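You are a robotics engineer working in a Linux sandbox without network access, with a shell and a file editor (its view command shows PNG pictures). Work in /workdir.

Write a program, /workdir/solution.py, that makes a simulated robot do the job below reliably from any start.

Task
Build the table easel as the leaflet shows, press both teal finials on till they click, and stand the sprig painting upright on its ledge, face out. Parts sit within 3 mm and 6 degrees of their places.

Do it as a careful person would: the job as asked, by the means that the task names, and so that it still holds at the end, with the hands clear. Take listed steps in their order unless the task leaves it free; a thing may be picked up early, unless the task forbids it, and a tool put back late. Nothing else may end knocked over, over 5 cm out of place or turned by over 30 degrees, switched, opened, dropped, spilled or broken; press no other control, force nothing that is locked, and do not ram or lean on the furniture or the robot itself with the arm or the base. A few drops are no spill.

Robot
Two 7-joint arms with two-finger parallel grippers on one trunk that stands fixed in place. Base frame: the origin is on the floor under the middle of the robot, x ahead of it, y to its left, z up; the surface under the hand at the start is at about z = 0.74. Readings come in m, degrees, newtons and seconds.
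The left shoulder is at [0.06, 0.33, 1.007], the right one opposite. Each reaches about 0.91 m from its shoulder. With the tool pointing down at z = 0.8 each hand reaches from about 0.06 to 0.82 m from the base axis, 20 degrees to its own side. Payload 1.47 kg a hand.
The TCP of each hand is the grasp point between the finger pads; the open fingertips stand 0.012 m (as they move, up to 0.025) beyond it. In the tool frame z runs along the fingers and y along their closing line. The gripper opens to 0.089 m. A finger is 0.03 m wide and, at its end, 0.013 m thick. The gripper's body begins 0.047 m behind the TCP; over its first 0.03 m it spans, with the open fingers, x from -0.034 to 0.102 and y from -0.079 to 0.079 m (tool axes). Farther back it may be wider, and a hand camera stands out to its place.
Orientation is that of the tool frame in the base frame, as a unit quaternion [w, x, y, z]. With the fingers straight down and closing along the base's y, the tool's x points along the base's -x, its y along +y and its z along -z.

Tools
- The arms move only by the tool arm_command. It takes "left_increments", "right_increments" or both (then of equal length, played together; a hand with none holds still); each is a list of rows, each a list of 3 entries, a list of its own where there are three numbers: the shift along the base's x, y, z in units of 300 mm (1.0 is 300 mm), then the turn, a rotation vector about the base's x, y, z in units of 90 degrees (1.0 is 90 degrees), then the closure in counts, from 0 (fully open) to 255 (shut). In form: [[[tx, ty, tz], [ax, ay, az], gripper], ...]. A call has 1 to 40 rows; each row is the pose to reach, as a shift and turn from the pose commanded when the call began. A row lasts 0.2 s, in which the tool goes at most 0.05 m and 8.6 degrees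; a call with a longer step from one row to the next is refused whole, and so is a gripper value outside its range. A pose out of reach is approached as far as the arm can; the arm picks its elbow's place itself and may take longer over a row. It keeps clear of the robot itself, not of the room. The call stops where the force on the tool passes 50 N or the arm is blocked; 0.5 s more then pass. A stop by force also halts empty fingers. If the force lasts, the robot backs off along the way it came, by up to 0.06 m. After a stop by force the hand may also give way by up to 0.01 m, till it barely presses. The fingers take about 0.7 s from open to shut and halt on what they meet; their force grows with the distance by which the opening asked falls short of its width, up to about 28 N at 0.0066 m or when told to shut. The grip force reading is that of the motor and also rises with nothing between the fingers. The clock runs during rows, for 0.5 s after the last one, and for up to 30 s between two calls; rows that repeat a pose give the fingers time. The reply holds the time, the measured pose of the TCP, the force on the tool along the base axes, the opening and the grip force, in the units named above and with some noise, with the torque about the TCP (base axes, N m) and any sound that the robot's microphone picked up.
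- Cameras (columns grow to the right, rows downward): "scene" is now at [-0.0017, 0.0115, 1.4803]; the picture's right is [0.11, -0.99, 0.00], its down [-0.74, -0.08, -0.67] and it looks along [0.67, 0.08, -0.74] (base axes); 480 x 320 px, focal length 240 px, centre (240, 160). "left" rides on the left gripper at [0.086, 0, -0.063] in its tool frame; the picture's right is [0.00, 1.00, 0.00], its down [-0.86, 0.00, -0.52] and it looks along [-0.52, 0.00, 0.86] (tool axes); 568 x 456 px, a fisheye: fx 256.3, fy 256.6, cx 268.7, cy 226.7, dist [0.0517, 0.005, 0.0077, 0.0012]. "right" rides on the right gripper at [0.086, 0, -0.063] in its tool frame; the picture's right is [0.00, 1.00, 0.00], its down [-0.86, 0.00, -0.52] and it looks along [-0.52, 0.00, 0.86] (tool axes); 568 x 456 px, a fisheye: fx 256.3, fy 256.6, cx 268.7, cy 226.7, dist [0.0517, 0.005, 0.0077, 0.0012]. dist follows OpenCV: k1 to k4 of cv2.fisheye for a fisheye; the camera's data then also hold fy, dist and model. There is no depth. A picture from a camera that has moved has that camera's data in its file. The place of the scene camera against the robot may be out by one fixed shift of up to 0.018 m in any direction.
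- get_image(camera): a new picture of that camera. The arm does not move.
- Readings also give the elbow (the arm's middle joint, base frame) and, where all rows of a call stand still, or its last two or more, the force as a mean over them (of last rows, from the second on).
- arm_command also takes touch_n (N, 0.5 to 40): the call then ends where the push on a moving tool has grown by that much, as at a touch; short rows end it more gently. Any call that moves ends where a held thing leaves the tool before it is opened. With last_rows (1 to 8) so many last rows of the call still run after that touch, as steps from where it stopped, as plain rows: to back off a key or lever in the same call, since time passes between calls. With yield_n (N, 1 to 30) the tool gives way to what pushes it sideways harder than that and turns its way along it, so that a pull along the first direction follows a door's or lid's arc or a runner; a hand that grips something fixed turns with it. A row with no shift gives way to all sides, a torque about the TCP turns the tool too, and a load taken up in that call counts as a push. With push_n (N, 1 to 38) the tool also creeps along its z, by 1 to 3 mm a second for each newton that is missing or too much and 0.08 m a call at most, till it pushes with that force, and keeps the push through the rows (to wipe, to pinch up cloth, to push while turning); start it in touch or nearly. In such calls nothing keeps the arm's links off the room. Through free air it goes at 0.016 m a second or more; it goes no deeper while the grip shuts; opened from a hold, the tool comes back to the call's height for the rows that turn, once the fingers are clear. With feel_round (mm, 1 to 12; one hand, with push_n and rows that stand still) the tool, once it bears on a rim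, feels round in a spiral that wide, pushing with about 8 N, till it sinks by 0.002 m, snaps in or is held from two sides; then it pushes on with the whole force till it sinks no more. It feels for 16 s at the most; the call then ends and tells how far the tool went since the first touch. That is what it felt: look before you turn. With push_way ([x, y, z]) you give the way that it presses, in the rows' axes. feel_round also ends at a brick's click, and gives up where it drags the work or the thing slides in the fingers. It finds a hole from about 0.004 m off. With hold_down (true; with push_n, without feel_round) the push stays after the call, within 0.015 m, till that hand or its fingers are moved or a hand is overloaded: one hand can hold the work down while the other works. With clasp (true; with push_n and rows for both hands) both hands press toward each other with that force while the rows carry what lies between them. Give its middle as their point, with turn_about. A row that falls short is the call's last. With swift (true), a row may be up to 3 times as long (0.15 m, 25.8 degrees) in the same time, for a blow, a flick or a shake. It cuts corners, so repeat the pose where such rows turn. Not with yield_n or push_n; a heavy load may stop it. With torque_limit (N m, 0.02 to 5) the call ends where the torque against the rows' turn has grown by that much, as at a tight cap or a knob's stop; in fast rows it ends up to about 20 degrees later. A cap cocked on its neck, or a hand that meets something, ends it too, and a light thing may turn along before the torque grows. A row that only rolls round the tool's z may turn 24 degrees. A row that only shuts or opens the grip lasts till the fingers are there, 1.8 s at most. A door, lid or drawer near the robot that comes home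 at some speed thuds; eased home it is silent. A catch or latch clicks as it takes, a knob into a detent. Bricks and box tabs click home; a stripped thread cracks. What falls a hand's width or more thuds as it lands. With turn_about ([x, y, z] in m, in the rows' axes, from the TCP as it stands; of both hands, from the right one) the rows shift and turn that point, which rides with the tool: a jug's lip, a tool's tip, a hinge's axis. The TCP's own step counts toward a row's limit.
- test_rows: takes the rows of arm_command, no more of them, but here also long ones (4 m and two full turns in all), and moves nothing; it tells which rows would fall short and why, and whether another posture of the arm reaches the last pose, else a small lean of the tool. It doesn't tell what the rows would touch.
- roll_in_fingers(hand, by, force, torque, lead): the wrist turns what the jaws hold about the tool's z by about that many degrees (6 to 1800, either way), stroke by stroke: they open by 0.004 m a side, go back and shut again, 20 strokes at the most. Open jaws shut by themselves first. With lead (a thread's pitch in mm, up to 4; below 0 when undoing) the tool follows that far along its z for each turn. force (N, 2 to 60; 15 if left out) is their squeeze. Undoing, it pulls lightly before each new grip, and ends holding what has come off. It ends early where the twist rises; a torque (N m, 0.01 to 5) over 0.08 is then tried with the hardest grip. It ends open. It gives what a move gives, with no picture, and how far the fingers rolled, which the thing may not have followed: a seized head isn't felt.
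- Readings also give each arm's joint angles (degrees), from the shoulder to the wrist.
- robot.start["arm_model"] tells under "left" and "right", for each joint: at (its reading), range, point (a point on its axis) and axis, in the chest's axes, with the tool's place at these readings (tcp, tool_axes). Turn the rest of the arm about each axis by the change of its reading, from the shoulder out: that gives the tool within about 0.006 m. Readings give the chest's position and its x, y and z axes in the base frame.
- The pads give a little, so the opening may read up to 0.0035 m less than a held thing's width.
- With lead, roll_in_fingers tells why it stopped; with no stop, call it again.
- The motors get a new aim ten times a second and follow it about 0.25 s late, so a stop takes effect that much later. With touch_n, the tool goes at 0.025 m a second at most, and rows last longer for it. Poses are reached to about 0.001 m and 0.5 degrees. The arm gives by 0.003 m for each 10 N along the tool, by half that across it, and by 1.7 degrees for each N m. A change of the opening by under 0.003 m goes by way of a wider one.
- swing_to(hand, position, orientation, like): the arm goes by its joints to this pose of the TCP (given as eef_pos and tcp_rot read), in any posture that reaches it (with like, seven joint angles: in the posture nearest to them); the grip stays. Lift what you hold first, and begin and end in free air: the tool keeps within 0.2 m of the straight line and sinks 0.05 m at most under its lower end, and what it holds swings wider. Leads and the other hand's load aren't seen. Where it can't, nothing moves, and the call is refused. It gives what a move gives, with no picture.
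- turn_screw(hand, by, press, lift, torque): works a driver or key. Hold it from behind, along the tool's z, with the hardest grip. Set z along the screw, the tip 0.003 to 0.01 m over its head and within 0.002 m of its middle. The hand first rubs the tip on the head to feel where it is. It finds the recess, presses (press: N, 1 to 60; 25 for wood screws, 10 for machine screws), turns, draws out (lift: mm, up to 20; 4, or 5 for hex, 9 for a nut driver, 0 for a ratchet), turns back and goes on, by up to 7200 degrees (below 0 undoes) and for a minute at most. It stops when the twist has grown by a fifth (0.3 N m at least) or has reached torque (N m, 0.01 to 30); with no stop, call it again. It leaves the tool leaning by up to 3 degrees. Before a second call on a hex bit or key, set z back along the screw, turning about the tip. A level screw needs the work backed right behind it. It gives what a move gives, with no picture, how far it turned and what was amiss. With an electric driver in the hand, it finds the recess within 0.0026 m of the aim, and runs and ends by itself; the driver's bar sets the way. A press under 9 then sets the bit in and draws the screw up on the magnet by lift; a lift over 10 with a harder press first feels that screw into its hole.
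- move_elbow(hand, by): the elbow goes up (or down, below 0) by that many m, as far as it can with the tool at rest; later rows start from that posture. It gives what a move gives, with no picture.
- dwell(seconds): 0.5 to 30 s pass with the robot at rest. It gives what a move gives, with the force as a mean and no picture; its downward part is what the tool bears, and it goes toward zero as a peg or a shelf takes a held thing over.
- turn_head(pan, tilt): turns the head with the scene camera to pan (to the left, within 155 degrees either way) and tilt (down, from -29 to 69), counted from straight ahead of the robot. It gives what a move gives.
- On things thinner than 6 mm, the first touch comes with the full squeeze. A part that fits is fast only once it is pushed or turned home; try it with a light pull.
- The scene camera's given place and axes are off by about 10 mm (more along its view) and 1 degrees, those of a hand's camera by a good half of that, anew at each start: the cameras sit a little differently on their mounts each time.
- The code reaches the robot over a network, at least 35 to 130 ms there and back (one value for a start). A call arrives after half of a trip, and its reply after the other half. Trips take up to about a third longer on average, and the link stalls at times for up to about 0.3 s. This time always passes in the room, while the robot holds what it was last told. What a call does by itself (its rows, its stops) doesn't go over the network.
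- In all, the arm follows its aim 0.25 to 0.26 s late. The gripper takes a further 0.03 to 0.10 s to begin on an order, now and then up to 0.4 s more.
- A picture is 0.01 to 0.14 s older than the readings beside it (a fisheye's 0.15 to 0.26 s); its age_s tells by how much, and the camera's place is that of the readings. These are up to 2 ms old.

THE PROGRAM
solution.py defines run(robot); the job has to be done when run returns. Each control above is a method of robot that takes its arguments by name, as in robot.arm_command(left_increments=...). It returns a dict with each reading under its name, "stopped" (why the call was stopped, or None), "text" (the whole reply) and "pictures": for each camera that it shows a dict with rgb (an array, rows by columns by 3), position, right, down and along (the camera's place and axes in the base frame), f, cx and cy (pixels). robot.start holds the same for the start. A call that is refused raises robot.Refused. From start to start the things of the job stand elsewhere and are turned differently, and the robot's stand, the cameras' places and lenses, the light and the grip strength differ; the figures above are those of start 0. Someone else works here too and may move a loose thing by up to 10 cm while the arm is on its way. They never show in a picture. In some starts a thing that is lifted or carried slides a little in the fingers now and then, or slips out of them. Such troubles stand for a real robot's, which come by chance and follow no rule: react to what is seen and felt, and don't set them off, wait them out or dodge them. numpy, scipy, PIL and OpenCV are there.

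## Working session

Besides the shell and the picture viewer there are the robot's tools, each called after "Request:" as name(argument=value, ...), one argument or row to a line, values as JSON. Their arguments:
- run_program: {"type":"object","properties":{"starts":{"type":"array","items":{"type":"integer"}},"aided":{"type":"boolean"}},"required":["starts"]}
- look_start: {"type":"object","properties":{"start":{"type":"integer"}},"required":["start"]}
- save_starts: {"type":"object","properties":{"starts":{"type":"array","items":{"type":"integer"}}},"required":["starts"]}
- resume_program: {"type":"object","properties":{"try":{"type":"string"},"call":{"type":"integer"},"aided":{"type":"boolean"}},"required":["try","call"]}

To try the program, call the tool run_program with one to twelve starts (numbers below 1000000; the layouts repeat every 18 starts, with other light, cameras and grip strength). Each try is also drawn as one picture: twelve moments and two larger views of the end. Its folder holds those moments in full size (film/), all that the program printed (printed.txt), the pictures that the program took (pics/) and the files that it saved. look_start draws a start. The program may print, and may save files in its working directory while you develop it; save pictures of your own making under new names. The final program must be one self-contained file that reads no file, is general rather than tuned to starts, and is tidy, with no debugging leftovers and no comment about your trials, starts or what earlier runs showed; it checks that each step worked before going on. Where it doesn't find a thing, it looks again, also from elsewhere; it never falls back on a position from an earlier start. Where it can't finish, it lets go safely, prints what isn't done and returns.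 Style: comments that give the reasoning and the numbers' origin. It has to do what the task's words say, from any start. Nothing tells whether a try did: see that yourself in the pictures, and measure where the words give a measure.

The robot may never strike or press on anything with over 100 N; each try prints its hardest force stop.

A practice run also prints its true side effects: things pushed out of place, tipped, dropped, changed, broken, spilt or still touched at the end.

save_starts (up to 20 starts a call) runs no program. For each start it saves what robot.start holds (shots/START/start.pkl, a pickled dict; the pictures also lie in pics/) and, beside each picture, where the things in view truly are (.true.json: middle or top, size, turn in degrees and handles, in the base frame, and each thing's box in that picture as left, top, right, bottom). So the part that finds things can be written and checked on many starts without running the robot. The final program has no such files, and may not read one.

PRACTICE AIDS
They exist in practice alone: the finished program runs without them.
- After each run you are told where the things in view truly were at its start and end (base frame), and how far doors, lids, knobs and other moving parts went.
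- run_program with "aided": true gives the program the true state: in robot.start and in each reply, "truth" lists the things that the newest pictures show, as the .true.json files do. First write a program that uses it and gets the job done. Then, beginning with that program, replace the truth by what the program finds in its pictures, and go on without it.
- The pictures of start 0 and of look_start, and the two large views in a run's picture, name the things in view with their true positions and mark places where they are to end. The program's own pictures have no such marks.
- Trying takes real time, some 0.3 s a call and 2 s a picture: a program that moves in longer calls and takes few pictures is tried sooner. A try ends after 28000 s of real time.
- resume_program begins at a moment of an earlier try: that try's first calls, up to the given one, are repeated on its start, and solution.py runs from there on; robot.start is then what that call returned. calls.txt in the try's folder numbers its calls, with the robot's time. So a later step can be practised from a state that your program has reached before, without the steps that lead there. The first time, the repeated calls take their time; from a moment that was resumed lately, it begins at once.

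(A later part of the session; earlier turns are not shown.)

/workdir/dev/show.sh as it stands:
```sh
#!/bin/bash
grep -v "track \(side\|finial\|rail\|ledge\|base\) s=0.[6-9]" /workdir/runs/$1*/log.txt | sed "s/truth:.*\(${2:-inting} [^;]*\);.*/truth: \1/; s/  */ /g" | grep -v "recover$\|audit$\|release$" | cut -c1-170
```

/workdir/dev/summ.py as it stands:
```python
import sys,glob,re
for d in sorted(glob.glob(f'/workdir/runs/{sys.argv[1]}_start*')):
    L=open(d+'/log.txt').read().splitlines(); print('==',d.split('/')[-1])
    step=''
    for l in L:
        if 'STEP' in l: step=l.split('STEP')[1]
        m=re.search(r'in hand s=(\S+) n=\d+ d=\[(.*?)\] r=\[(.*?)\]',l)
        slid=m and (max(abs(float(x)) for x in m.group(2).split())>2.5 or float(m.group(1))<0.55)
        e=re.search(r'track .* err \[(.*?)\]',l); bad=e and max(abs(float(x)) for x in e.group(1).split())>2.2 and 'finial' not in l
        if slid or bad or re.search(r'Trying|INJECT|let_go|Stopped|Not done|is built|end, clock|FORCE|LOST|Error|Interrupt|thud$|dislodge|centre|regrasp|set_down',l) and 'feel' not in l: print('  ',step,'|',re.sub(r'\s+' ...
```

Request:
run_program(
  starts=[58,60,61],
  aided=true,
)

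```text
start 58: the program ran to its end; ended at 1618 s after 531 calls; force stops 0; side effects: none; picture: runs/046_start58/film.png
truly, at the start (base frame, m): easel side middle [0.431, 0.14, 0.841], turned -90.0 degrees; easel side middle [0.432, -0.24, 0.841], turned -90.0 degrees; easel ledge middle [0.312, 0.273, 0.75], turned 89.0 degrees; easel top rail middle [0.628, 0.192, 0.752], turned 97.0 degrees; sprig painting middle [0.567, -0.33, 0.801], turned -90.0 degrees; teal finial middle [0.497, 0.212, 0.757], turned -106.0 degrees; teal finial middle [0.352, -0.385, 0.757], turned 23.0 degrees; easel base middle [0.432, -0.05, 0.755], turned -90.0 degrees; blue project board middle [0.492, -0.05, 0.754], turned -90.0 degrees; table easel leaflet middle [0.767, -0.057, 0.873], turned -90.0 degrees
truly, at the end (base frame, m): easel side middle [0.431, -0.008, 0.843], turned -90.0 degrees; easel side middle [0.431, -0.092, 0.843], turned -90.0 degrees; easel ledge middle [0.399, -0.05, 0.796], turned -90.0 degrees; easel top rail middle [0.456, -0.05, 0.92], turned 90.0 degrees; sprig painting middle [0.417, -0.05, 0.848], turned -90.0 degrees; teal finial middle [0.456, -0.008, 0.938], turned -66.0 degrees; teal finial middle [0.456, -0.091, 0.938], turned 179.0 degrees
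INJECT drop of finial at row 2/5
Trying again: injected drop.
INJECT drop of finial at row 2/5
Trying again: injected drop.
INJECT drop of finial at row 5/8
Trying again: injected drop.
INJECT drop of finial at row 13/16
Trying again: injected drop.
Trying again: the finial does not lie as it was seen before.
Trying again: the finial is gone.
Trying again: the finial does not lie as it was seen before.
Trying again: the finial does not lie as it was seen before.
Trying again: the fingers missed the finial.
Trying again: the finial does not lie as it was seen before.
Trying again: the finial does not lie as it was seen before.
Trying again: the right arm fell short of a pose.
The easel is built and the painting stands on it.
end, clock

start 60: the program ran to its end; ended at 1903 s after 593 calls; force stops 0; side effects: none; picture: runs/046_start60/film.png
truly, at the start (base frame, m): easel side middle [0.482, 0.29, 0.841], turned -90.0 degrees; easel side middle [0.482, -0.09, 0.841], turned -90.0 degrees; easel ledge middle [0.65, 0.185, 0.756], turned 98.0 degrees; easel top rail middle [0.348, 0.164, 0.746], turned 87.0 degrees; sprig painting middle [0.617, -0.18, 0.801], turned -90.0 degrees; teal finial middle [0.349, 0.35, 0.751], turned 33.0 degrees; teal finial middle [0.579, -0.055, 0.757], turned -24.0 degrees; easel base middle [0.482, 0.1, 0.755], turned -90.0 degrees; blue project board middle [0.542, 0.1, 0.754], turned -90.0 degrees
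truly, at the end (base frame, m): easel side middle [0.482, 0.141, 0.843], turned -90.0 degrees; easel side middle [0.483, 0.058, 0.843], turned -90.0 degrees; easel ledge middle [0.451, 0.099, 0.796], turned -89.0 degrees; easel top rail middle [0.507, 0.099, 0.92], turned 91.0 degrees; sprig painting middle [0.617, -0.18, 0.801], turned -90.0 degrees; teal finial middle [0.465, 0.461, 0.759], turned 168.0 degrees; teal finial middle [0.659, 0.153, 0.759], turned -147.0 degrees; easel base middle [0.483, 0.099, 0.755], turned -90.0 degrees; blue project board middle [0.542, 0.1, 0.754], turned -90.0 degrees; red t-shirt middle [0.512, -0.65, 0.742]
INJECT drop of finial at row 13/16
Trying again: injected drop.
Trying again: the finial does not lie as it was seen before.
Trying again: the finial does not lie as it was seen before.
INJECT drop of finial at row 5/8
Trying again: injected drop.
INJECT drop of finial at row 13/16
Trying again: injected drop.
Trying again: the fingers missed the finial.
Trying again: the fingers missed the finial.
Trying again: the fingers missed the finial.
Trying again: the fingers missed the finial.
Trying again: the finial is gone.
Trying again: the fingers missed the finial.
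Trying again: the finial is gone.
Trying again: the finial does not lie as it was seen before.
Trying again: the finial does not lie as it was seen before.
Trying again: the finial does not lie as it was seen before.
Trying again: the finial does not lie as it was seen before.
Trying again: the fingers missed the finial.
end, clock

start 61: the program ran to its end; ended at 1730 s after 603 calls; force stops 0; side effects: none; picture: runs/046_start61/film.png
truly, at the start (base frame, m): easel side middle [0.531, 0.34, 0.841], turned -90.0 degrees; easel side middle [0.532, -0.04, 0.841], turned -90.0 degrees; easel ledge middle [0.569, 0.518, 0.756], turned -164.0 degrees; easel top rail middle [0.5, 0.011, 0.752], turned 178.0 degrees; sprig painting middle [0.667, -0.13, 0.801], turned -90.0 degrees; teal finial middle [0.669, 0.239, 0.757], turned -103.0 degrees; teal finial middle [0.393, 0.011, 0.751], turned 122.0 degrees; easel base middle [0.532, 0.15, 0.755], turned -90.0 degrees; blue project board middle [0.592, 0.15, 0.754], turned -90.0 degrees
truly, at the end (base frame, m): easel side middle [0.532, 0.192, 0.843], turned -90.0 degrees; easel side middle [0.532, 0.109, 0.843], turned -90.0 degrees; easel ledge middle [0.5, 0.15, 0.796], turned -90.0 degrees; easel top rail middle [0.557, 0.151, 0.92], turned 90.0 degrees; sprig painting middle [0.667, -0.13, 0.801], turned -90.0 degrees; teal finial middle [0.557, 0.192, 0.938], turned -12.0 degrees; teal finial middle [0.675, 0.505, 0.759], turned -46.0 degrees; red t-shirt middle [0.562, -0.6, 0.742]
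INJECT drop of finial at row 14/17
Trying again: injected drop.
Trying again: the finial does not lie as it was seen before.
Trying again: the finial does not lie as it was seen before.
Trying again: the finial does not lie as it was seen before.
Trying again: the finial does not lie as it was seen before.
Trying again: the finial does not lie as it was seen before.
Trying again: the fingers missed the finial.
Trying again: the fingers missed the finial.
Trying again: the fingers missed the finial.
INJECT drop of finial at row 5/8
Trying again: injected drop.
Trying again: the robot refused: it found no way there; nothing moved.
INJECT drop of finial at row 4/7
Trying again: injected drop.
Trying again: the finial does not lie as it was seen before.
INJECT drop of finial at row 19/22
Trying again: injected drop.
Trying again: the finial does not go into its place.
Trying again: the fingers missed the finial.
Trying again: the fingers missed the finial.
end, clock
```

```bash
cd /workdir; dev/show.sh 046_start60 xxxx | sed -n '/INJECT/,$p' | grep -v "STEP\|truth\|regrasp\|] find\|] search\|heard" | sed 's/ confirm finial \(True\|False\) \(0\.[0-9]*\)[-0-9. ]*/ confirm \1 \2 /; s/^\[[0-9]*s /[/' | cut -c1-135 | head -130
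```

```text
[c130 p36] INJECT drop of finial at row 13/16 [635. 187.9 900.2]
Trying again: injected drop.
 finial [663.6 167.7 767.9] tilt 180 err [ 0.6 -0.3 -0.6] yaw 87.5
[c154 p44] confirm True 0.82 tilt 180 head -98 err [ 0.4 -0.4 -0.6] yaw 74.7
[c154 p44] pick finial left at [660.7 174.4 776.1] lean 36 roll -126 grasp [ 7.3 0. -8.2] open 41 cost 2.0
[c164 p46] gripped w=23.0 dq=[ 9. -0. -11. -1. 7. 4. -4.]
[c165 p46] set_down
[c167 p47] track finial in hand s=0.72 n=71 d=[-0.2 0.3 -0.5] r=[-0.1 -0.1 -0. ] err [-1.6 0.3 -3.9] yaw -67.0
[c169 p48] track finial in hand s=0.78 n=71 d=[-0. 0.3 -0.4] r=[-0.1 -0.1 0.1] err [-1.9 -0.2 -3.4] yaw -66.8
[c171 p48] feel 5N -> False short by [11. -1. 17.2] F=[-0.5 -0.5 0.4] 
[c174 p48] pick finial left at [348.9 350.2 769.6] lean 0 roll 5 grasp [ 0. 0. 30.7] open 41 cost 0.0
[c176 p49] confirm True 0.61 tilt 76 head -168 err [-0.5 0.1 -0.6] yaw 68.9
Trying again: the finial does not lie as it was seen before.
[c176 p49] pick finial left at [353.6 351.2 771.5] lean 14 roll 82 grasp [-21.7 0. 11.5] open 31 cost 1.2
[c179 p50] track finial s=0.58 n=67 d=[-0.8 0. 0. ] r=[-0. -0. -0.1] err [-1.2 0.2 -0.5] yaw 68.9
[c186 p51] gripped w=23.2 dq=[ 28. -0. -28. 0. 1. 0. -1.]
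[c187 p51] set_down
[c189 p52] track finial in hand s=0.58 n=25 d=[ 0.5 -0.3 -1.2] r=[ 0.1 -0. -0. ] err [ 0.8 -4.5 0.6] yaw 65.0
[c191 p53] track finial in hand s=0.55 n=25 d=[ 0. -0.2 -0. ] r=[ 0.1 0. -0. ] err [ 0.4 -4.7 0.3] yaw 65.1
[c194 p53] feel 5N -> True short by [-1.1 -0.8 10.3] F=[ 0. -0.5 -0.3] 
[c197 p53] pick finial left at [450. 429.7 776.4] lean 25 roll 14 grasp [-16.1 0. 29.2] open 41 cost 1.0
[c199 p54] confirm True 0.69 tilt 0 head -91 err [-2.7 -0.8 -0.6] yaw -26.0
Trying again: the finial does not lie as it was seen before.
[c199 p54] pick finial left at [433.3 433.2 775.6] lean 0 roll 1 grasp [ 0. 0. 30.7] open 41 cost 0.0
[c205 p56] gripped w=22.2 dq=[ 41. 2. -39. -0. 12. 0. -9.]
[c206 p56] INJECT drop of finial at row 5/8 [450.1 384.2 825. ]
Trying again: injected drop.
 finial [456.1 371.4 745.1] tilt 0 err [-0.9 0.4 -0.4] yaw 9.3
[c227 p64] confirm True 0.86 tilt 0 head -98 err [-0.2 0.5 -0.4] yaw -5.6
 finial [675.1 160. 768.1] tilt 180 err [ 1.1 0. -0.4] yaw -63.0
[c239 p69] confirm True 0.85 tilt 180 head -46 err [ 0.4 -0.2 -0.4] yaw 53.6
[c239 p69] pick finial left at [670.9 166.2 776.3] lean 36 roll -134 grasp [-7.3 0. -8.2] open 41 cost 2.5
[c248 p71] gripped w=23.1 dq=[ 10. -1. -12. -1. 9. 5. -5.]
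[c249 p71] set_down
[c251 p72] track finial in hand s=0.78 n=72 d=[-1.4 0.6 -0.6] r=[-0.4 2.8 0.1] err [-0.7 -0.2 -1.3] yaw 23.4
[c253 p73] track finial in hand s=0.81 n=72 d=[ 0.1 0.2 -0. ] r=[-0.1 0.1 0. ] err [-0.6 -0.9 -1.5] yaw 24.8
[c258 p73] feel 5N -> False short by [ 4.7 -1.3 8.7] F=[-1. -0.8 0. ] 
[c261 p73] pick finial left at [456.8 371.5 775.8] lean 0 roll -1 grasp [ 0. 0. 30.7] open 41 cost 0.0
[c267 p75] gripped w=22.4 dq=[ 12. 0. -11. -0. 4. 0. -3.]
[c268 p75] INJECT drop of finial at row 13/16 [494.9 240.4 928.3]
Trying again: injected drop.
 finial [456.7 235. 745.1] tilt 0 err [-0.3 -0. -0.4] yaw 80.6
[c289 p83] confirm True 0.59 tilt 180 head -53 err [ 0.2 -0.1 -0.4] yaw -41.8
 finial [663.4 159.4 753.8] tilt 76 err [-1.9 1.6 -2.4] yaw 2.6
[c303 p88] confirm True 0.64 tilt 76 head 54 err [ 0.3 1.2 -2.4] yaw 79.2
[c303 p88] pick finial left at [457.2 234.9 772.3] lean 0 roll -96 grasp [ 0. 0. -4.2] open 41 cost 0.2
[c314 p90] gripped w=22.7 dq=[-43. 4. 41. -1. -19. 2. 14.]
[c315 p90] set_down
[c317 p91] track finial in hand s=0.83 n=78 d=[-0.4 -0.1 -0.8] r=[-0.1 0.1 0. ] err [ 0.4 0.6 -0.7] yaw -83.6
[c319 p92] track finial in hand s=0.84 n=78 d=[ 0.1 0. -0.1] r=[-0.1 0.2 0. ] err [ 0.4 -0.3 -0.5] yaw -83.6
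[c322 p92] feel 5N -> True short by [ 0.4 -0.1 6.9] F=[0.5 0.2 1.5] 
[c325 p92] pick finial left at [663. 183. 781.9] lean 23 roll 118 grasp [-20.2 0. 37.6] open 41 cost 1.3
[c329 p93] track finial s=0.51 n=61 d=[0.2 0.8 0. ] r=[-0. 0. 0.] err [ 0.5 2. -2.4] yaw 79.2
Trying again: the fingers missed the finial.
 finial [477.1 464.6 753.7] tilt 76 err [-0.7 -0.7 -2.5] yaw -43.6
[c354 p102] confirm True 0.65 tilt 76 head -170 err [-1. -0.6 -2.5] yaw -62.3
 finial [669.1 157.6 753.7] tilt 76 err [-0.3 -1.4 -2.5] yaw -26.8
[c364 p107] confirm True 0.64 tilt 76 head -59 err [ 1.7 0.9 -2.5] yaw 11.1
[c364 p107] pick finial right at [675.8 128.6 781.8] lean 23 roll -90 grasp [-20.2 0. 37.6] open 41 cost 3.0
[c368 p108] track finial s=0.57 n=62 d=[ 0. -0. 0.] r=[0. 0. 0.] err [ 1.7 0.9 -2.5] yaw 11.1
Trying again: the fingers missed the finial.
 finial [669.5 157.5 754. ] tilt 76 err [ 1.2 -1.5 -2.2] yaw -6.2
[c396 p117] confirm True 0.67 tilt 76 head -65 err [ 0.8 -0.8 -2.2] yaw 9.6
[c396 p117] pick finial right at [674.6 126.3 782.1] lean 23 roll -84 grasp [20.2 0. 37.6] open 41 cost 2.8
Trying again: the fingers missed the finial.
 finial [657.6 153.5 745.2] tilt 0 err [ 0.6 0.5 -2.3] yaw -22.2
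[c428 p127] confirm True 0.68 tilt 0 head -89 err [ 1.7 0.3 -2.3] yaw -36.2
[c428 p127] pick finial left at [658.7 153.3 775.9] lean 0 roll 43 grasp [ 0. 0. 30.7] open 41 cost 0.2
[c433 p128] track finial s=0.54 n=62 d=[-1.6 2.2 0. ] r=[ 0. -0. 0.1] err [ 0.1 2.5 -2.3] yaw -36.1
[c436 p129] track finial s=0.51 n=70 d=[-0.6 0.6 0.1] r=[0. 0. 0.] err [-0.5 3.1 -2.2] yaw -36.1
Trying again: the fingers missed the finial.
 finial [660.5 152.6 745.1] tilt 0 err [ 1.5 -0.4 -2.4] yaw 23.6
[c457 p137] confirm True 0.67 tilt 76 head 91 err [ 0.7 -0.4 -2.4] yaw -32.2
[c457 p137] pick finial left at [654.2 173.1 781.8] lean 23 roll -100 grasp [20.2 0. 37.6] open 41 cost 1.1
[c462 p138] track finial s=0.41 n=47 d=[ 3.2 8. -0. ] r=[ 0. -0. 7.4] err [ 3.9 7.6 -2.4] yaw -24.8
Trying again: the finial is gone.
[c462 p138] pick finial left at [451.6 456.8 776.2] lean 40 roll 8 grasp [-15.3 0. 31.5] open 41 cost 1.6
Trying again: the fingers missed the finial.
 finial [479.9 460.9 768. ] tilt 180 err [-0.1 -0.1 -0.5] yaw 21.0
[c489 p148] confirm True 0.85 tilt 180 head -57 err [-0.2 -0.1 -0.5] yaw 47.6
 finial [660.5 152.5 745. ] tilt 0 err [ 1.5 -0.5 -2.5] yaw 40.7
[c499 p153] confirm True 0.66 tilt 76 head 84 err [ 1.1 -0.1 -2.5] yaw -39.3
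[c499 p153] pick finial left at [657.1 173.9 781.8] lean 23 roll -92 grasp [-20.2 0. 37.6] open 41 cost 1.1
[c502 p154] track finial s=0.42 n=47 d=[2.3 5.7 0. ] r=[-0. -0. 9.] err [ 3.4 5.6 -2.5] yaw -30.2
Trying again: the finial is gone.
[c502 p154] pick finial left at [479.8 460.9 772.2] lean 0 roll -0 grasp [ 0. 0. -4.2] open 41 cost 0.0
[c509 p156] gripped w=22.5 dq=[ 12. 0. -12. -0. 6. 0. -5.]
[c510 p156] set_down
[c512 p157] track finial in hand s=0.84 n=73 d=[ 0. 0.4 -0.5] r=[-0.1 0.3 -0. ] err [-0.1 -0.3 -0.8] yaw -41.1
[c514 p158] track finial in hand s=0.86 n=73 d=[ 0.2 0.1 -0.2] r=[ 0. 0.3 -0. ] err [-0.1 0. -0.3] yaw -41.1
[c516 p158] feel 5N -> True short by [ 0.5 -1.1 6.8] F=[0.7 1.2 0. ] 
 finial [477. 459.9 753.7] tilt 76 err [-1.1 0.6 -2.5] yaw -48.6
[c532 p163] confirm True 0.64 tilt 76 head 175 err [-1.7 1.4 -2.5] yaw -49.8
[c532 p163] pick finial left at [452. 462.5 776.4] lean 25 roll -156 grasp [-16.1 0. 29.2] open 41 cost 2.2
Trying again: the finial does not lie as it was seen before.
[c536 p164] pick finial left at [461.8 460.9 776.5] lean 25 roll -154 grasp [-16.1 0. 29.2] open 41 cost 2.2
Trying again: the finial does not lie as it was seen before.
[c542 p166] pick finial left at [471.2 460.3 776.6] lean 25 roll -154 grasp [-16.1 0. 29.2] open 41 cost 2.1
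Trying again: the finial does not lie as it was seen before.
[c544 p167] pick finial left at [459.7 461.4 776.5] lean 25 roll -152 grasp [-16.1 0. 29.2] open 41 cost 2.1
[c550 p169] gripped w=23.2 dq=[-16. 0. 16. 0. -2. -2. 1.]
[c551 p169] set_down
[c553 p170] track finial in hand s=0.75 n=15 d=[-0.6 0.3 1.2] r=[-0.2 -1. -0. ] err [ 2.2 -0.2 -9.2] yaw -63.2
[c555 p171] track finial in hand s=0.74 n=16 d=[0. 0.1 0. ] r=[-0.1 0. -0. ] err [ 1.9 -0.1 -9. ] yaw -62.9
[c558 p171] feel 5N -> True short by [-0.7 -0.4 8.1] F=[-0.2 0.3 0.7] 
[c561 p171] pick finial left at [466.5 459.4 778.2] lean 0 roll 3 grasp [ 0. 0. 33.2] open 41 cost 0.0
[c563 p172] confirm True 0.57 tilt 76 head 139 err [ 0.9 -0.7 -2.5] yaw 69.2
Trying again: the finial does not lie as it was seen before.
[c563 p172] pick finial left at [448.5 467. 775.3] lean 48 roll 60 grasp [-14.3 0. 31.9] open 41 cost 1.9
[c567 p173] track finial s=0.54 n=72 d=[-1.2 0.1 -0. ] r=[-0. -0. -0.] err [-0.3 -0.6 -2.5] yaw 69.1
[c570 p174] track finial s=0.59 n=68 d=[-1. 1.3 0. ] r=[0. 0. 4.6] err [-1.2 0.8 -2.5] yaw 73.7
Trying again: the fingers missed the finial.
 finial [469. 451.9 753.9] tilt 76 err [-0.3 1.2 -2.3] yaw 35.0
Traceback (most recent call last):
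 File "solution.py", line 2544, in run
 try: _run(_R(robot))
 ~~~~^^^^^^^^^^^
 File "solution.py", line 2431, in run
 job.build()
 ~~~~~~~~~^^
 File "solution.py", line 2394, in build
 self.recover()
 ~~~~~~~~~~~~^^
 File "solution.py", line 2463, in g
 r=f(*a,**k)
 File "solution.py", line 2463, in g
 r=f(*a,**k)
 File "solution.py", line 2045, in find
```

```bash
cd /workdir && ls && wc -l src/*.py && python3 dev/summ.py 046 | head -100
```

```text
dev
pics
runs
shots
solution.py
src
start0
   341 src/a_geom.py
   125 src/b_view.py
   212 src/c_arm.py
   408 src/d_see.py
   439 src/e_world.py
   335 src/f_plan.py
   577 src/g_job.py
  2437 total
== 046_start58
    left finial | [531s c122 p36] INJECT drop of finial at row 2/5 [495.5 212.3 787.1]
    left finial | Trying again: injected drop.
    left finial | [640s c153 p46] INJECT drop of finial at row 2/5 [493.7 208.8 787.1]
    left finial | Trying again: injected drop.
    right finial | [824s c208 p61] INJECT drop of finial at row 5/8 [ 373. -335.9 825.5]
    right finial | Trying again: injected drop.
    right finial | [935s c238 p71] INJECT drop of finial at row 13/16 [ 438.9 -191.5 929.1]
    right finial | [940s c239 p71] heard: thud
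    right finial | Trying again: injected drop.
    right finial | [1026s c259 p79] regrasp
    right finial | [1062s c269 p81] set_down
    right finial | [1145s c290 p88] regrasp
    right finial | Trying again: the finial does not lie as it was seen before.
    right finial | [1183s c299 p90] regrasp
    right finial | Trying again: the finial is gone.
    right finial | [1284s c314 p96] regrasp
    right finial | Trying again: the finial does not lie as it was seen before.
    right finial | [1309s c318 p97] regrasp
    right finial | [1343s c327 p99] set_down
    right finial | Trying again: the finial does not lie as it was seen before.
    right finial | [1385s c339 p102] regrasp
    right finial | [1425s c349 p104] set_down
    right finial | [1511s c373 p111] regrasp
    right finial | Trying again: the fingers missed the finial.
    right finial | [1643s c403 p121] regrasp
    right finial | Trying again: the finial does not lie as it was seen before.
    right finial | [1661s c406 p122] regrasp
    right finial | [1694s c414 p124] set_down
    right finial | Trying again: the finial does not lie as it was seen before.
    right finial | [1738s c428 p127] regrasp
    right finial | [1792s c435 p129] set_down
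    right finial | Trying again: the right arm fell short of a pose.
    right finial | [1922s c464 p139] regrasp
    right finial | [1951s c472 p141] set_down
    painting | The easel is built and the painting stands on it.
    painting | [2124s c531 p156] end, clock 1618.5
== 046_start60
    left finial | [514s c130 p36] INJECT drop of finial at row 13/16 [635. 187.9 900.2]
    left finial | [521s c131 p36] heard: thud
    left finial | Trying again: injected drop.
    left finial | [609s c154 p44] regrasp
    left finial | [637s c165 p46] set_down
    left finial | Trying again: the finial does not lie as it was seen before.
    left finial | [680s c176 p49] regrasp
    left finial | [725s c187 p51] set_down
    left finial | [750s c197 p53] regrasp
    left finial | Trying again: the finial does not lie as it was seen before.
    left finial | [780s c206 p56] INJECT drop of finial at row 5/8 [450.1 384.2 825. ]
    left finial | Trying again: injected drop.
    left finial | [922s c239 p69] regrasp
    left finial | [955s c249 p71] set_down
    left finial | [1014s c268 p75] INJECT drop of finial at row 13/16 [494.9 240.4 928.3]
    left finial | [1019s c269 p75] heard: thud
    left finial | Trying again: injected drop.
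    left finial | [1176s c303 p88] regrasp
    left finial | [1208s c315 p90] set_down
    left finial | [1233s c325 p92] regrasp
    left finial | Trying again: the fingers missed the finial.
    left finial | [1414s c364 p107] regrasp
    left finial | Trying again: the fingers missed the finial.
    left finial | [1561s c396 p117] regrasp
    left finial | Trying again: the fingers missed the finial.
    left finial | Trying again: the fingers missed the finial.
    left finial | [1865s c457 p137] regrasp
    left finial | Trying again: the finial is gone.
    left finial | [1894s c462 p138] regrasp
    left finial | Trying again: the fingers missed the finial.
    left finial | [2059s c499 p153] regrasp
    left finial | Trying again: the finial is gone.
    left finial | [2077s c502 p154] regrasp
    left finial | [2095s c510 p156] set_down
    left finial | [2177s c532 p163] regrasp
    left finial | Trying again: the finial does not lie as it was seen before.
    left finial | [2197s c536 p164] regrasp
    left finial | Trying again: the finial does not lie as it was seen before.
    left finial | [2215s c542 p166] regrasp
    left finial | Trying again: the finial does not lie as it was seen before.
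    left finial | [2226s c544 p167] regrasp
    left finial | [2248s c551 p169] set_down
    left finial | Trying again: the finial does not lie as it was seen before.
    left finial | [2290s c563 p172] regrasp
    left finial | Trying again: the fingers missed the finial.
    left finial |  if _t.time()-_D['t0']>_D.get('cap',1500): raise KeyboardInterrupt('dev time cap')
    left finial | KeyboardInterrupt: dev time cap
    left finial | [2402s c594 p180] end, clock 1902.5
== 046_start61
    left finial | [553s c122 p36] INJECT drop of finial at row 14/17 [566. 277.7 951.4]
    left finial | [557s c123 p36] heard: thud
    left finial | Trying again: injected drop.
    left finial | [642s c143 p44] regrasp
    left finial | Trying again: the finial does not lie as it was seen before.
    left finial | [664s c146 p45] regrasp
    left finial | Trying again: the finial does not lie as it was seen before.
    left finial | [685s c152 p47] regrasp
    left finial | Trying again: the finial does not lie as it was seen before.
    left finial | [698s c155 p48] regrasp
    left finial | Trying again: the finial does not lie as it was seen before.
    left finial | [715s c162 p50] regrasp
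    left finial | Trying again: the finial does not lie as it was seen before.
```

```bash
cd /workdir && cat src/a_geom.py src/b_view.py
```

```text
"""Build the table easel of the leaflet and stand the painting on it.

The hand cameras first calibrate their own mounts and map the table. Each part is then found by
fitting its edges to pictures, picked, measured again in the fingers, aligned with its slot or pegs
and lowered by touch. After every move the program looks at what is really there and does the first
step of the leaflet that is still open, so a part that was moved, slid or fell is simply taken anew.

Lengths are in metres and angles in degrees unless a name or comment says otherwise. A pose is a
4 x 4 matrix. The sizes of the kit and of the gripper were measured in calibrated hand pictures.
"""
import collections
import contextlib
import copy
import functools
import heapq
import itertools
import time

import cv2
import numpy as np
from scipy.optimize import least_squares
from scipy.spatial import ConvexHull, KDTree
from scipy.spatial.transform import Rotation

MM = 0.001
X, Y, Z = np.eye(3)


class Trouble(Exception):
    """A step did not go as planned; the job looks again and retries, this many times for the same trouble."""
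    patience = 3


# ---------------------------------------------------------------- poses

def pose(rotation=np.eye(3), position=(0, 0, 0)):
    T = np.zeros((4, 4))
    T[:3, :3], T[:3, 3], T[3, 3] = rotation, position, 1
    return T


def shift(*offset):
    return pose(position=np.ravel(offset))


def turn(axis, degrees):
    return pose(cv2.Rodrigues(np.radians(np.multiply(axis, degrees, dtype=float)))[0])


def about(point, T):
    """The motion T, made about a point in place of the origin."""
    return shift(point) @ T @ shift(-np.asarray(point))


def inverse(T):
    return pose(T[:3, :3].T, -T[:3, :3].T @ T[:3, 3])


def apply(T, points):
    return np.asarray(points) @ T[:3, :3].T + T[:3, 3]


def unit(v):
    return v / (np.linalg.norm(v, axis=-1, keepdims=True) + 1e-12)


def rotation_between(A, B):
    """Rotation vector (degrees, base axes) that turns pose A into pose B."""
    return np.degrees(cv2.Rodrigues(B[:3, :3] @ A[:3, :3].T)[0][:, 0])


def angle_between(A, B):
    return np.linalg.norm(rotation_between(A, B))


def distance(A, B):
    return np.linalg.norm(A[:3, 3] - B[:3, 3])


def heading(T):
    return np.degrees(np.arctan2(T[1, 0], T[0, 0]))


def tilt(T):
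    """Angle between a pose's z axis and the vertical."""
    return np.degrees(np.arccos(np.clip(T[2, 2], -1, 1)))


def level(position, yaw):
    return shift(position) @ turn(Z, yaw)


def between(A, B, step, degrees):
    """Poses from A (left out) to B, none farther than step and degrees from the one before."""
    offset, rotation = B[:3, 3] - A[:3, 3], rotation_between(A, B)
    count = int(np.ceil(max(np.linalg.norm(offset) / step, np.linalg.norm(rotation) / degrees, 1e-9)))
    return [pose(turn(rotation, s)[:3, :3] @ A[:3, :3], A[:3, 3] + s * offset)
            for s in np.arange(1, count + 1) / count]


def along(poses, step, degrees):
    return [T for A, B in zip(poses, poses[1:]) for T in between(A, B, step, degrees)]


# ---------------------------------------------------------------- shapes

class Solid:
    """A convex body: its corners and its face planes (outward normal, offset)."""

    def __init__(self, corners, planes=None):
        self.corners = np.asarray(corners, float)
        if planes is None:
            planes = np.unique(ConvexHull(self.corners).equations.round(7), axis=0)
        self.planes = planes
        self.low, self.high = self.corners.min(0), self.corners.max(0)

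    def moved(self, T):
        normals = self.planes[:, :3] @ T[:3, :3].T
        return Solid(apply(T, self.corners), np.c_[normals, self.planes[:, 3] - normals @ T[:3, 3]])

    def gap(self, points):
        """How far points are outside (a lower bound near corners); below 0 inside."""
        return (self.planes[:, :3] @ points.T + self.planes[:, 3:]).max(0)

    def hides(self, points, eye, grow):
        """Which lines of sight from the points to the eye pass through the body, grown by grow."""
        start = points @ self.planes[:, :3].T + self.planes[:, 3] - grow
        fall = start - (self.planes[:, :3] @ eye + self.planes[:, 3] - grow)
        crossing = start / np.where(np.abs(fall) < 1e-9, 1e-9, fall)
        enter = np.where(fall > -1e-9, crossing, 0).max(1)
        leave = np.where(fall > -1e-9, 1, crossing).min(1)
        return np.maximum(enter, 0) < np.minimum(leave, 1)

    def skin(self, spacing):
        """Points all over the surface, about spacing apart."""
        points = []
        for a, b, c in self.corners[ConvexHull(self.corners).simplices]:
            n = int(max(np.linalg.norm([a - b, b - c, c - a], axis=1)) / spacing) + 1
            i, j = np.tril_indices(n + 1)
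            points.append(a + np.outer(i / n, b - a) + np.outer(j / n, c - b))
        points = np.vstack([self.corners] + points)
        keep = np.unique(np.round(points / spacing), axis=0, return_index=True)[1]
        return np.vstack([self.corners, points[keep]])


def box(xs, ys, zs):
    """A block between the given limits, in mm."""
    return Solid(np.array(list(itertools.product(xs, ys, zs))) * MM)


def prism(profile, ys):
    """A convex profile of (x, z) points drawn out along y, in mm."""
    return Solid(np.array([(x, y, z) for x, z in profile for y in ys]) * MM)


def ring(x, y, z, radius, count=16):
    angles = np.arange(count) * 2 * np.pi / count
    return np.c_[x + radius * np.cos(angles), y + radius * np.sin(angles), np.full(count, z)] * MM


def rectangle(xs, ys, z):
    return np.array([(xs[0], ys[0], z), (xs[1], ys[0], z), (xs[1], ys[1], z), (xs[0], ys[1], z)]) * MM


def loop(corners):
    return list(zip(corners, np.roll(corners, -1, axis=0)))


def prism_edges(profile, half):
    faces = [np.array([(x, y, z) for x, z in profile]) * MM for y in (-half, half)]
    return loop(faces[0]) + loop(faces[1]) + list(zip(*faces))


class Shape:
    """A rigid part: convex solids, its sharp edges, and round pieces whose outline depends on the view."""

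    def __init__(self, name, solids, edges, rounds=()):
        self.name, self.rounds = name, [Solid(np.vstack(rings)) for rings in rounds]
        self.solids = solids + self.rounds
        self.corners = np.vstack([s.corners for s in self.solids])
        self.middle = (self.corners.min(0) + self.corners.max(0)) / 2
        self.edges, samples = edges, []
        for a, b in edges:
            length = np.linalg.norm(b - a) / MM
            count = max(1, round(length / 3), min(7, round(length / 1.7)))   # short edges get more than their share
            samples += [(a + (b - a) * (i + 0.5) / count, unit(b - a)) for i in range(count)]
        self.points, self.tangents = np.reshape(samples, (-1, 2, 3)).transpose(1, 0, 2)

    def skin(self):
        return np.vstack([s.skin(6 * MM) for s in self.solids])

    def at(self, T):
        return [s.moved(T) for s in self.solids]

    def joined(self, members):
        """This part and others, given with their poses in its frame, as one rigid thing."""
        whole = copy.copy(self) if members else self
        for shape, T in members:
            whole.solids, whole.rounds = whole.solids + shape.at(T), whole.rounds + [s.moved(T) for s in shape.rounds]
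            whole.corners = np.vstack([whole.corners, apply(T, shape.corners)])
            whole.points = np.vstack([whole.points, apply(T, shape.points)])
            whole.tangents = np.vstack([whole.tangents, shape.tangents @ T[:3, :3].T])
        return whole

    def outline(self, eye):
        """Points and tangents of the edges that an eye (in the part's frame) can see."""
        points, tangents = [self.points], [self.tangents]
        for piece in self.rounds:
            sight = unit(piece.corners.mean(0) - eye)
            across = np.linalg.svd(sight[None])[2][1:]
            rays = piece.corners - eye
            flat = (rays @ across.T) / (rays @ sight)[:, None]
            rim = piece.corners[ConvexHull(flat).vertices]
            spans = np.roll(rim, -1, axis=0) - rim
            counts = np.maximum(1, np.rint(np.linalg.norm(spans, axis=1) / (2.5 * MM))).astype(int)
            index = np.repeat(np.arange(len(rim)), counts)
            share = (np.arange(len(index)) - (np.cumsum(counts) - counts)[index] + 0.5) / counts[index]
            points.append(rim[index] + spans[index] * share[:, None])
            tangents.append(unit(spans[index]))
        points, tangents = np.vstack(points), np.vstack(tangents)
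        seen = ~np.any([s.hides(points, eye, -0.15 * MM) for s in self.solids], axis=0)
        return points[seen], tangents[seen]


# The kit, in mm. Each part's frame is level when the part is in its place, with x away from the
# viewer of the finished easel and the origin on the face that it rests on (the base: its top).
SPAN = 42                  # slots, pegs and holes are this far to either side of the middle
TOE_PEG = (-28.5, 0, 22)   # foot of a side's short peg, on which the ledge sits
TOP_PEG = (24, 0, 150)     # foot of its long peg, which passes through the rail into a finial
RAIL_THICK = 12
LEDGE_FLOOR, LEDGE_LIP = 12, -10    # top of the ledge's floor; inner face of its lip


def make_kit():
    def holes(z):
        return loop(ring(0, SPAN, z, 4.6)) + loop(ring(0, -SPAN, z, 4.6))

    def block(xs, half, zs):
        return prism_edges([(xs[0], zs[0]), (xs[1], zs[0]), (xs[1], zs[1]), (xs[0], zs[1])], half)

    def peg(foot, height):
        x, y, z = foot
        return [ring(x, y, z, 4), ring(x, y, z + height - 1.3, 4), ring(x, y, z + height, 2.7)]

    slots = [e for y in (-SPAN, SPAN) for e in loop(rectangle((-24.6, 24.6), (y - 6.6, y + 6.6), 0))]
    base = Shape("base", [box((-60, 60), (-80, 80), (-18, 0))], block((-60, 60), 80, (-18, 0)) + slots)

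    plate = [(45.5, 22), (36, 150), (12, 150), (-18, 35), (-18, 22)]
    profile = plate + [(-45.5, 22), (-45.5, 0), (-24, 0), (-24, -12), (24, -12), (24, 0), (45.5, 0)]
    side = Shape("side", [prism(plate, (-6, 6)), box((-45.5, 45.5), (-6, 6), (0, 22)),
                          box((-24, 24), (-6, 6), (-12, 0))],
                 prism_edges(profile, 6), [peg(TOE_PEG, 9.5), peg(TOP_PEG, 20)])

    profile = [(-17, 0), (10, 0), (10, LEDGE_FLOOR), (LEDGE_LIP, LEDGE_FLOOR), (LEDGE_LIP, 21), (-17, 21)]
    ledge = Shape("ledge", [box((-17, 10), (-75, 75), (0, LEDGE_FLOOR)), box((-17, LEDGE_LIP), (-75, 75), (0, 21))],
                  prism_edges(profile, 75) + holes(0) + holes(LEDGE_FLOOR))

    rail = Shape("rail", [box((-12, 12), (-66, 66), (0, RAIL_THICK))],
                 block((-12, 12), 66, (0, RAIL_THICK)) + holes(0) + holes(RAIL_THICK))

    rings = [ring(0, 0, z, r, 24) for z, r in ((0, 9), (8, 9), (13.5, 11.5), (17.5, 11.5), (23, 7))]
    finial = Shape("finial", [], loop(ring(0, 0, 0, 4.2)) + loop(ring(0, 0, 0, 9)), [rings[:2], rings[1:]])

    # A wooden panel with the painted sheet on its front; it is the panel's edges that show clearly.
    painting = Shape("painting", [box((-5, 6), (-51, 51), (0, 102)), box((-6, -5), (-49, 49), (2, 100))],
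                     block((-5, 6), 51, (0, 102)))

    # The board: origin in the middle of its top. Its blocks hold the sides and the painting upright,
    # and the leaflet leans backwards behind it.
    solids, edges = [], loop(rectangle((-160, 160), (-390, 390), 0))
    for y in (-190, 190):
        solids.append(box((-110, -10), (y - 20, y + 20), (0, 16)))
        edges += loop(rectangle((-110, -10), (y - 20, y + 20), 16))
    solids += [box(xs, (-315, -245), (0, 22)) for xs in ((58, 68), (82, 92))]
    solids.append(prism([(172, -6), (263, 262), (370, -6)], (-212, 212)))
    return base, side, ledge, rail, finial, painting, Shape("board", solids, edges)


BASE, SIDE, LEDGE, RAIL, FINIAL, PAINTING, BOARD = make_kit()
BOARD_SLAB = box((-160, 160), (-390, 390), (-40, 0))
TABLE_FRONT = -210   # the board is laid out this far from the table's front edge
TABLE_SLAB = box((TABLE_FRONT, 500), (-520, 520), (-60, -6))
SIDE_BLOCKS = [shift(-60 * MM, y * MM, 16 * MM) for y in (190, -190)]   # a side in its block, on the board
PAINTING_BLOCK = shift(75 * MM, -280 * MM, 4 * MM)


# ---------------------------------------------------------------- the gripper's shape

FULL_OPENING = 0.0888


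def tip_reach(opening):
    """How far the fingertips stand beyond the TCP: they swing on links (measured by touching the board)."""
    return np.interp(opening, [0, 0.012, 0.027, 0.04, 0.06, FULL_OPENING],
                     [0.0245, 0.0252, 0.0252, 0.0239, 0.0211, 0.0125])


@functools.cache
def hand_shape(opening_mm):
    """The gripper in the tool frame; the first two solids are the pads."""
    tip, gap = tip_reach(opening_mm * MM) / MM, opening_mm / 2

    def finger(sign, outline):
        return Solid(np.array([(x, sign * (gap + out), tip - back) for out, back in outline for x in (-15, 15)]) * MM)

    def section(z, thick, wide, corner):
        return [(sx * x, sy * y, z) for sx in (-1, 1) for sy in (-1, 1)
                for x, y in ((thick, wide - corner), (thick - corner, wide))]

    solids = [finger(sign, [(0, 0), (13, 0), (13, 37), (0, 37)]) for sign in (-1, 1)]
    solids += [finger(sign, [(0, 35), (13, 35), (32, 53), (32, 66), (0, 72)]) for sign in (-1, 1)]
    solids += [Solid(np.array(section(-45, 28, 54, 6) + section(-100, 33, 52, 12)
                              + section(-155, 38, 43, 20)) * MM),
               Solid(np.vstack([ring(0, 0, -150, 40), ring(0, 0, -200, 42)])),   # flange
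               box((-10, 10), (-56, 56), (-174, -152)),                          # its plug
               box((-9, 9), (-82, 82), (-88, -50)),                              # outer links
               box((-61, -30), (-18, 18), (-122, -80)),                          # box on the back
               box((64, 114), (-18, 18), (-104, -54)),                           # camera
               prism([(30, -132), (30, -112), (85, -80), (85, -100)], (-9, 9))]  # its stalk
    # The link that carries each finger reaches lower and farther out than it looks (found by touch).
    solids += [box((-8, 8), (sign * gap, sign * min(gap + 44, 80)), (tip - 72, tip - 35.5 - 0.4 * gap))
               for sign in (-1, 1)]
    return Shape("hand", solids, [])


def hand_at(opening):
    return hand_shape(round(opening / MM))


def clearance(points, solids, enough=0.03):
    """The least gap between points and solids, or enough where it is more."""
    columns, least = np.ascontiguousarray(points.T), enough
    limits = np.reshape([(solid.low, solid.high) for solid in solids], (-1, 2, 3)) + [[-enough], [enough]]
    for i in np.flatnonzero(((limits[:, 0] < columns.max(1)) & (limits[:, 1] > columns.min(1))).all(1)):
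        near = ((columns > limits[i, 0, :, None]) & (columns < limits[i, 1, :, None])).all(0)
        if near.any():
            least = min(least, solids[i].gap(points[near]).min())
    return least


# ---------------------------------------------------------------- pictures

class View:
    """A picture with its camera; a hand's picture also knows where the gripper hides the room."""

    def __init__(self, picture, tool=None, opening=FULL_OPENING, mount=None):
        self.rgb = np.asarray(picture["rgb"])
        self.focal = np.array([picture["f"], picture.get("fy", picture["f"])])
        self.centre, self.dist = np.array([picture["cx"], picture["cy"]]), picture.get("dist")
        axes = np.transpose([picture["right"], picture["down"], picture["along"]])
        self.pose = pose(Rotation.from_matrix(axes).as_matrix(), picture["position"])
        self.tool, self.opening, self.widened = tool, opening, {}
        if mount is not None:
            self.remount(mount)

    def remount(self, mount):
        """Place the camera by the tool's reading and its mount: that is truer than its stated place."""
        self.pose = self.tool @ mount

    @property
    def eye(self):
        return self.pose[:3, 3]

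    def bend(self, angle):
        """The fisheye's image radius (in focal lengths) for an angle off its axis, as cv2.fisheye has it."""
        square, (k1, k2, k3, k4) = angle * angle, self.dist
        return angle * (1 + square * (k1 + square * (k2 + square * (k3 + square * k4))))

    def project(self, points):
        local = (points - self.eye) @ self.pose[:3, :3]
        if self.dist is None:
            return local[..., :2] / np.maximum(local[..., 2:], 1e-3) * self.focal + self.centre
        radius = np.hypot(local[..., 0], local[..., 1]) + 1e-12
        scale = self.bend(np.arctan2(radius, local[..., 2])) / radius
        return local[..., :2] * scale[..., None] * self.focal + self.centre

    def rays(self, pixels):
        flat = (pixels - self.centre) / self.focal
        depth = np.ones(flat.shape[:-1])
        if self.dist is not None:
            radius, angles = np.linalg.norm(flat, axis=-1) + 1e-9, np.linspace(0, 1.55, 400)
            depth = radius / np.tan(np.interp(radius, self.bend(angles), angles))
        return unit(np.concatenate([flat, depth[..., None]], -1)) @ self.pose[:3, :3].T

    def sample(self, image, pixels, method=cv2.INTER_LINEAR):
        """Values of an image at rows of pixels; 0 outside it."""
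        pixels = np.asarray(pixels, np.float32)
        return cv2.remap(image, pixels[..., 0], pixels[..., 1], method)

    def open_view(self):
        """1 where the picture shows the room: inside the lens's circle (63 degrees) and beside the gripper."""
        mask = np.zeros(self.rgb.shape[:2], np.uint8)
        mask[3:-3, 3:-3] = 1
        if self.tool is not None:
            lens = np.zeros_like(mask)
            cv2.circle(lens, tuple(self.centre.astype(int).tolist()), int(self.bend(1.1) * self.focal[0]), 1, -1)
            mask &= lens
            for solid in hand_at(self.opening).solids[:5] + hand_at(self.opening).solids[7:8]:
                for a, b, c in solid.corners[ConvexHull(solid.corners).simplices]:
                    rim = np.vstack([np.linspace(a, b, 6), np.linspace(b, c, 6), np.linspace(c, a, 6)])
                    cv2.fillPoly(mask, [self.project(apply(self.tool, rim)).round().astype(np.int32)], 0)
            mask = cv2.erode(mask, np.ones((5, 5), np.uint8))
        return mask

    def sees(self, points, solids=(), grow=1.0 * MM):
        """Which points are in the open part of the picture and not behind one of the solids."""
        if not len(points):
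            return np.zeros(0, bool)
        seen = self.sample(self.open_view, self.project(points)[None], cv2.INTER_NEAREST)[0] > 0
        low, high = np.minimum(points.min(0), self.eye) - abs(grow), np.maximum(points.max(0), self.eye) + abs(grow)
        for solid in solids:
            if (solid.low < high).all() and (solid.high > low).all():
                seen[seen] = ~solid.hides(points[seen], self.eye, grow)
        return seen

    def smooth(self):
        return cv2.GaussianBlur(self.rgb.astype(np.float32), (0, 0), 0.6)

    def edges(self):
        return edge_maps(self.smooth)

    def edges_near(self, reach):
        """The edge maps, widened so that an edge still counts from about reach pixels away, and their cells' size."""
        reach = int(np.clip(round(reach), 0, 9))
        cell = 1 + reach // 3
        if reach not in self.widened:
            self.widened[reach] = widen(self.edges, reach)[:, cell // 2::cell, cell // 2::cell].copy()
        return self.widened[reach], cell


BINS = 12          # directions that an edge map tells apart
FAINT = 0.022      # slope (share of the local brightness a pixel) that counts half; wood grain stays under it


def firmness(slope):
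    return slope ** 2 / (slope ** 2 + FAINT ** 2)


def edge_maps(image):
    """For each direction of the normal, how firmly (0 to 255) each pixel lies on such an edge."""
    light = cv2.GaussianBlur(image.mean(2), (0, 0), 3) + 25
    gx, gy = (cv2.Sobel(image, -1, dx, 1 - dx, scale=1 / 8) for dx in (1, 0))
    cosine, sine = (gx * gx - gy * gy).mean(2), 2 * (gx * gy).mean(2)
    power = np.hypot(cosine, sine) + 1e-9
    crest = np.minimum(1.5 * power / cv2.dilate(power, None), 1)   # thins a strong edge to its middle
    firm = 255 * firmness(np.sqrt(power) / light) * crest
    return np.array([firm * np.maximum((cosine * float(np.cos(a)) + sine * float(np.sin(a))) / power, 0) ** 4
                     for a in np.arange(BINS) * 2 * np.pi / BINS], np.uint8)


def widen(maps, reach):
    if not reach:
        return maps
    disc = cv2.getStructuringElement(cv2.MORPH_ELLIPSE, (2 * ((reach + 1) // 2) + 1,) * 2)
    return np.array([cv2.GaussianBlur(cv2.dilate(m, disc), (0, 0), 0.6 * reach) for m in maps])


def direction_bin(dx, dy):
    """The edge map that belongs to an edge which runs along (dx, dy)."""
    return np.rint(np.arctan2(dx, -dy) * BINS / np.pi).astype(int) % BINS
```

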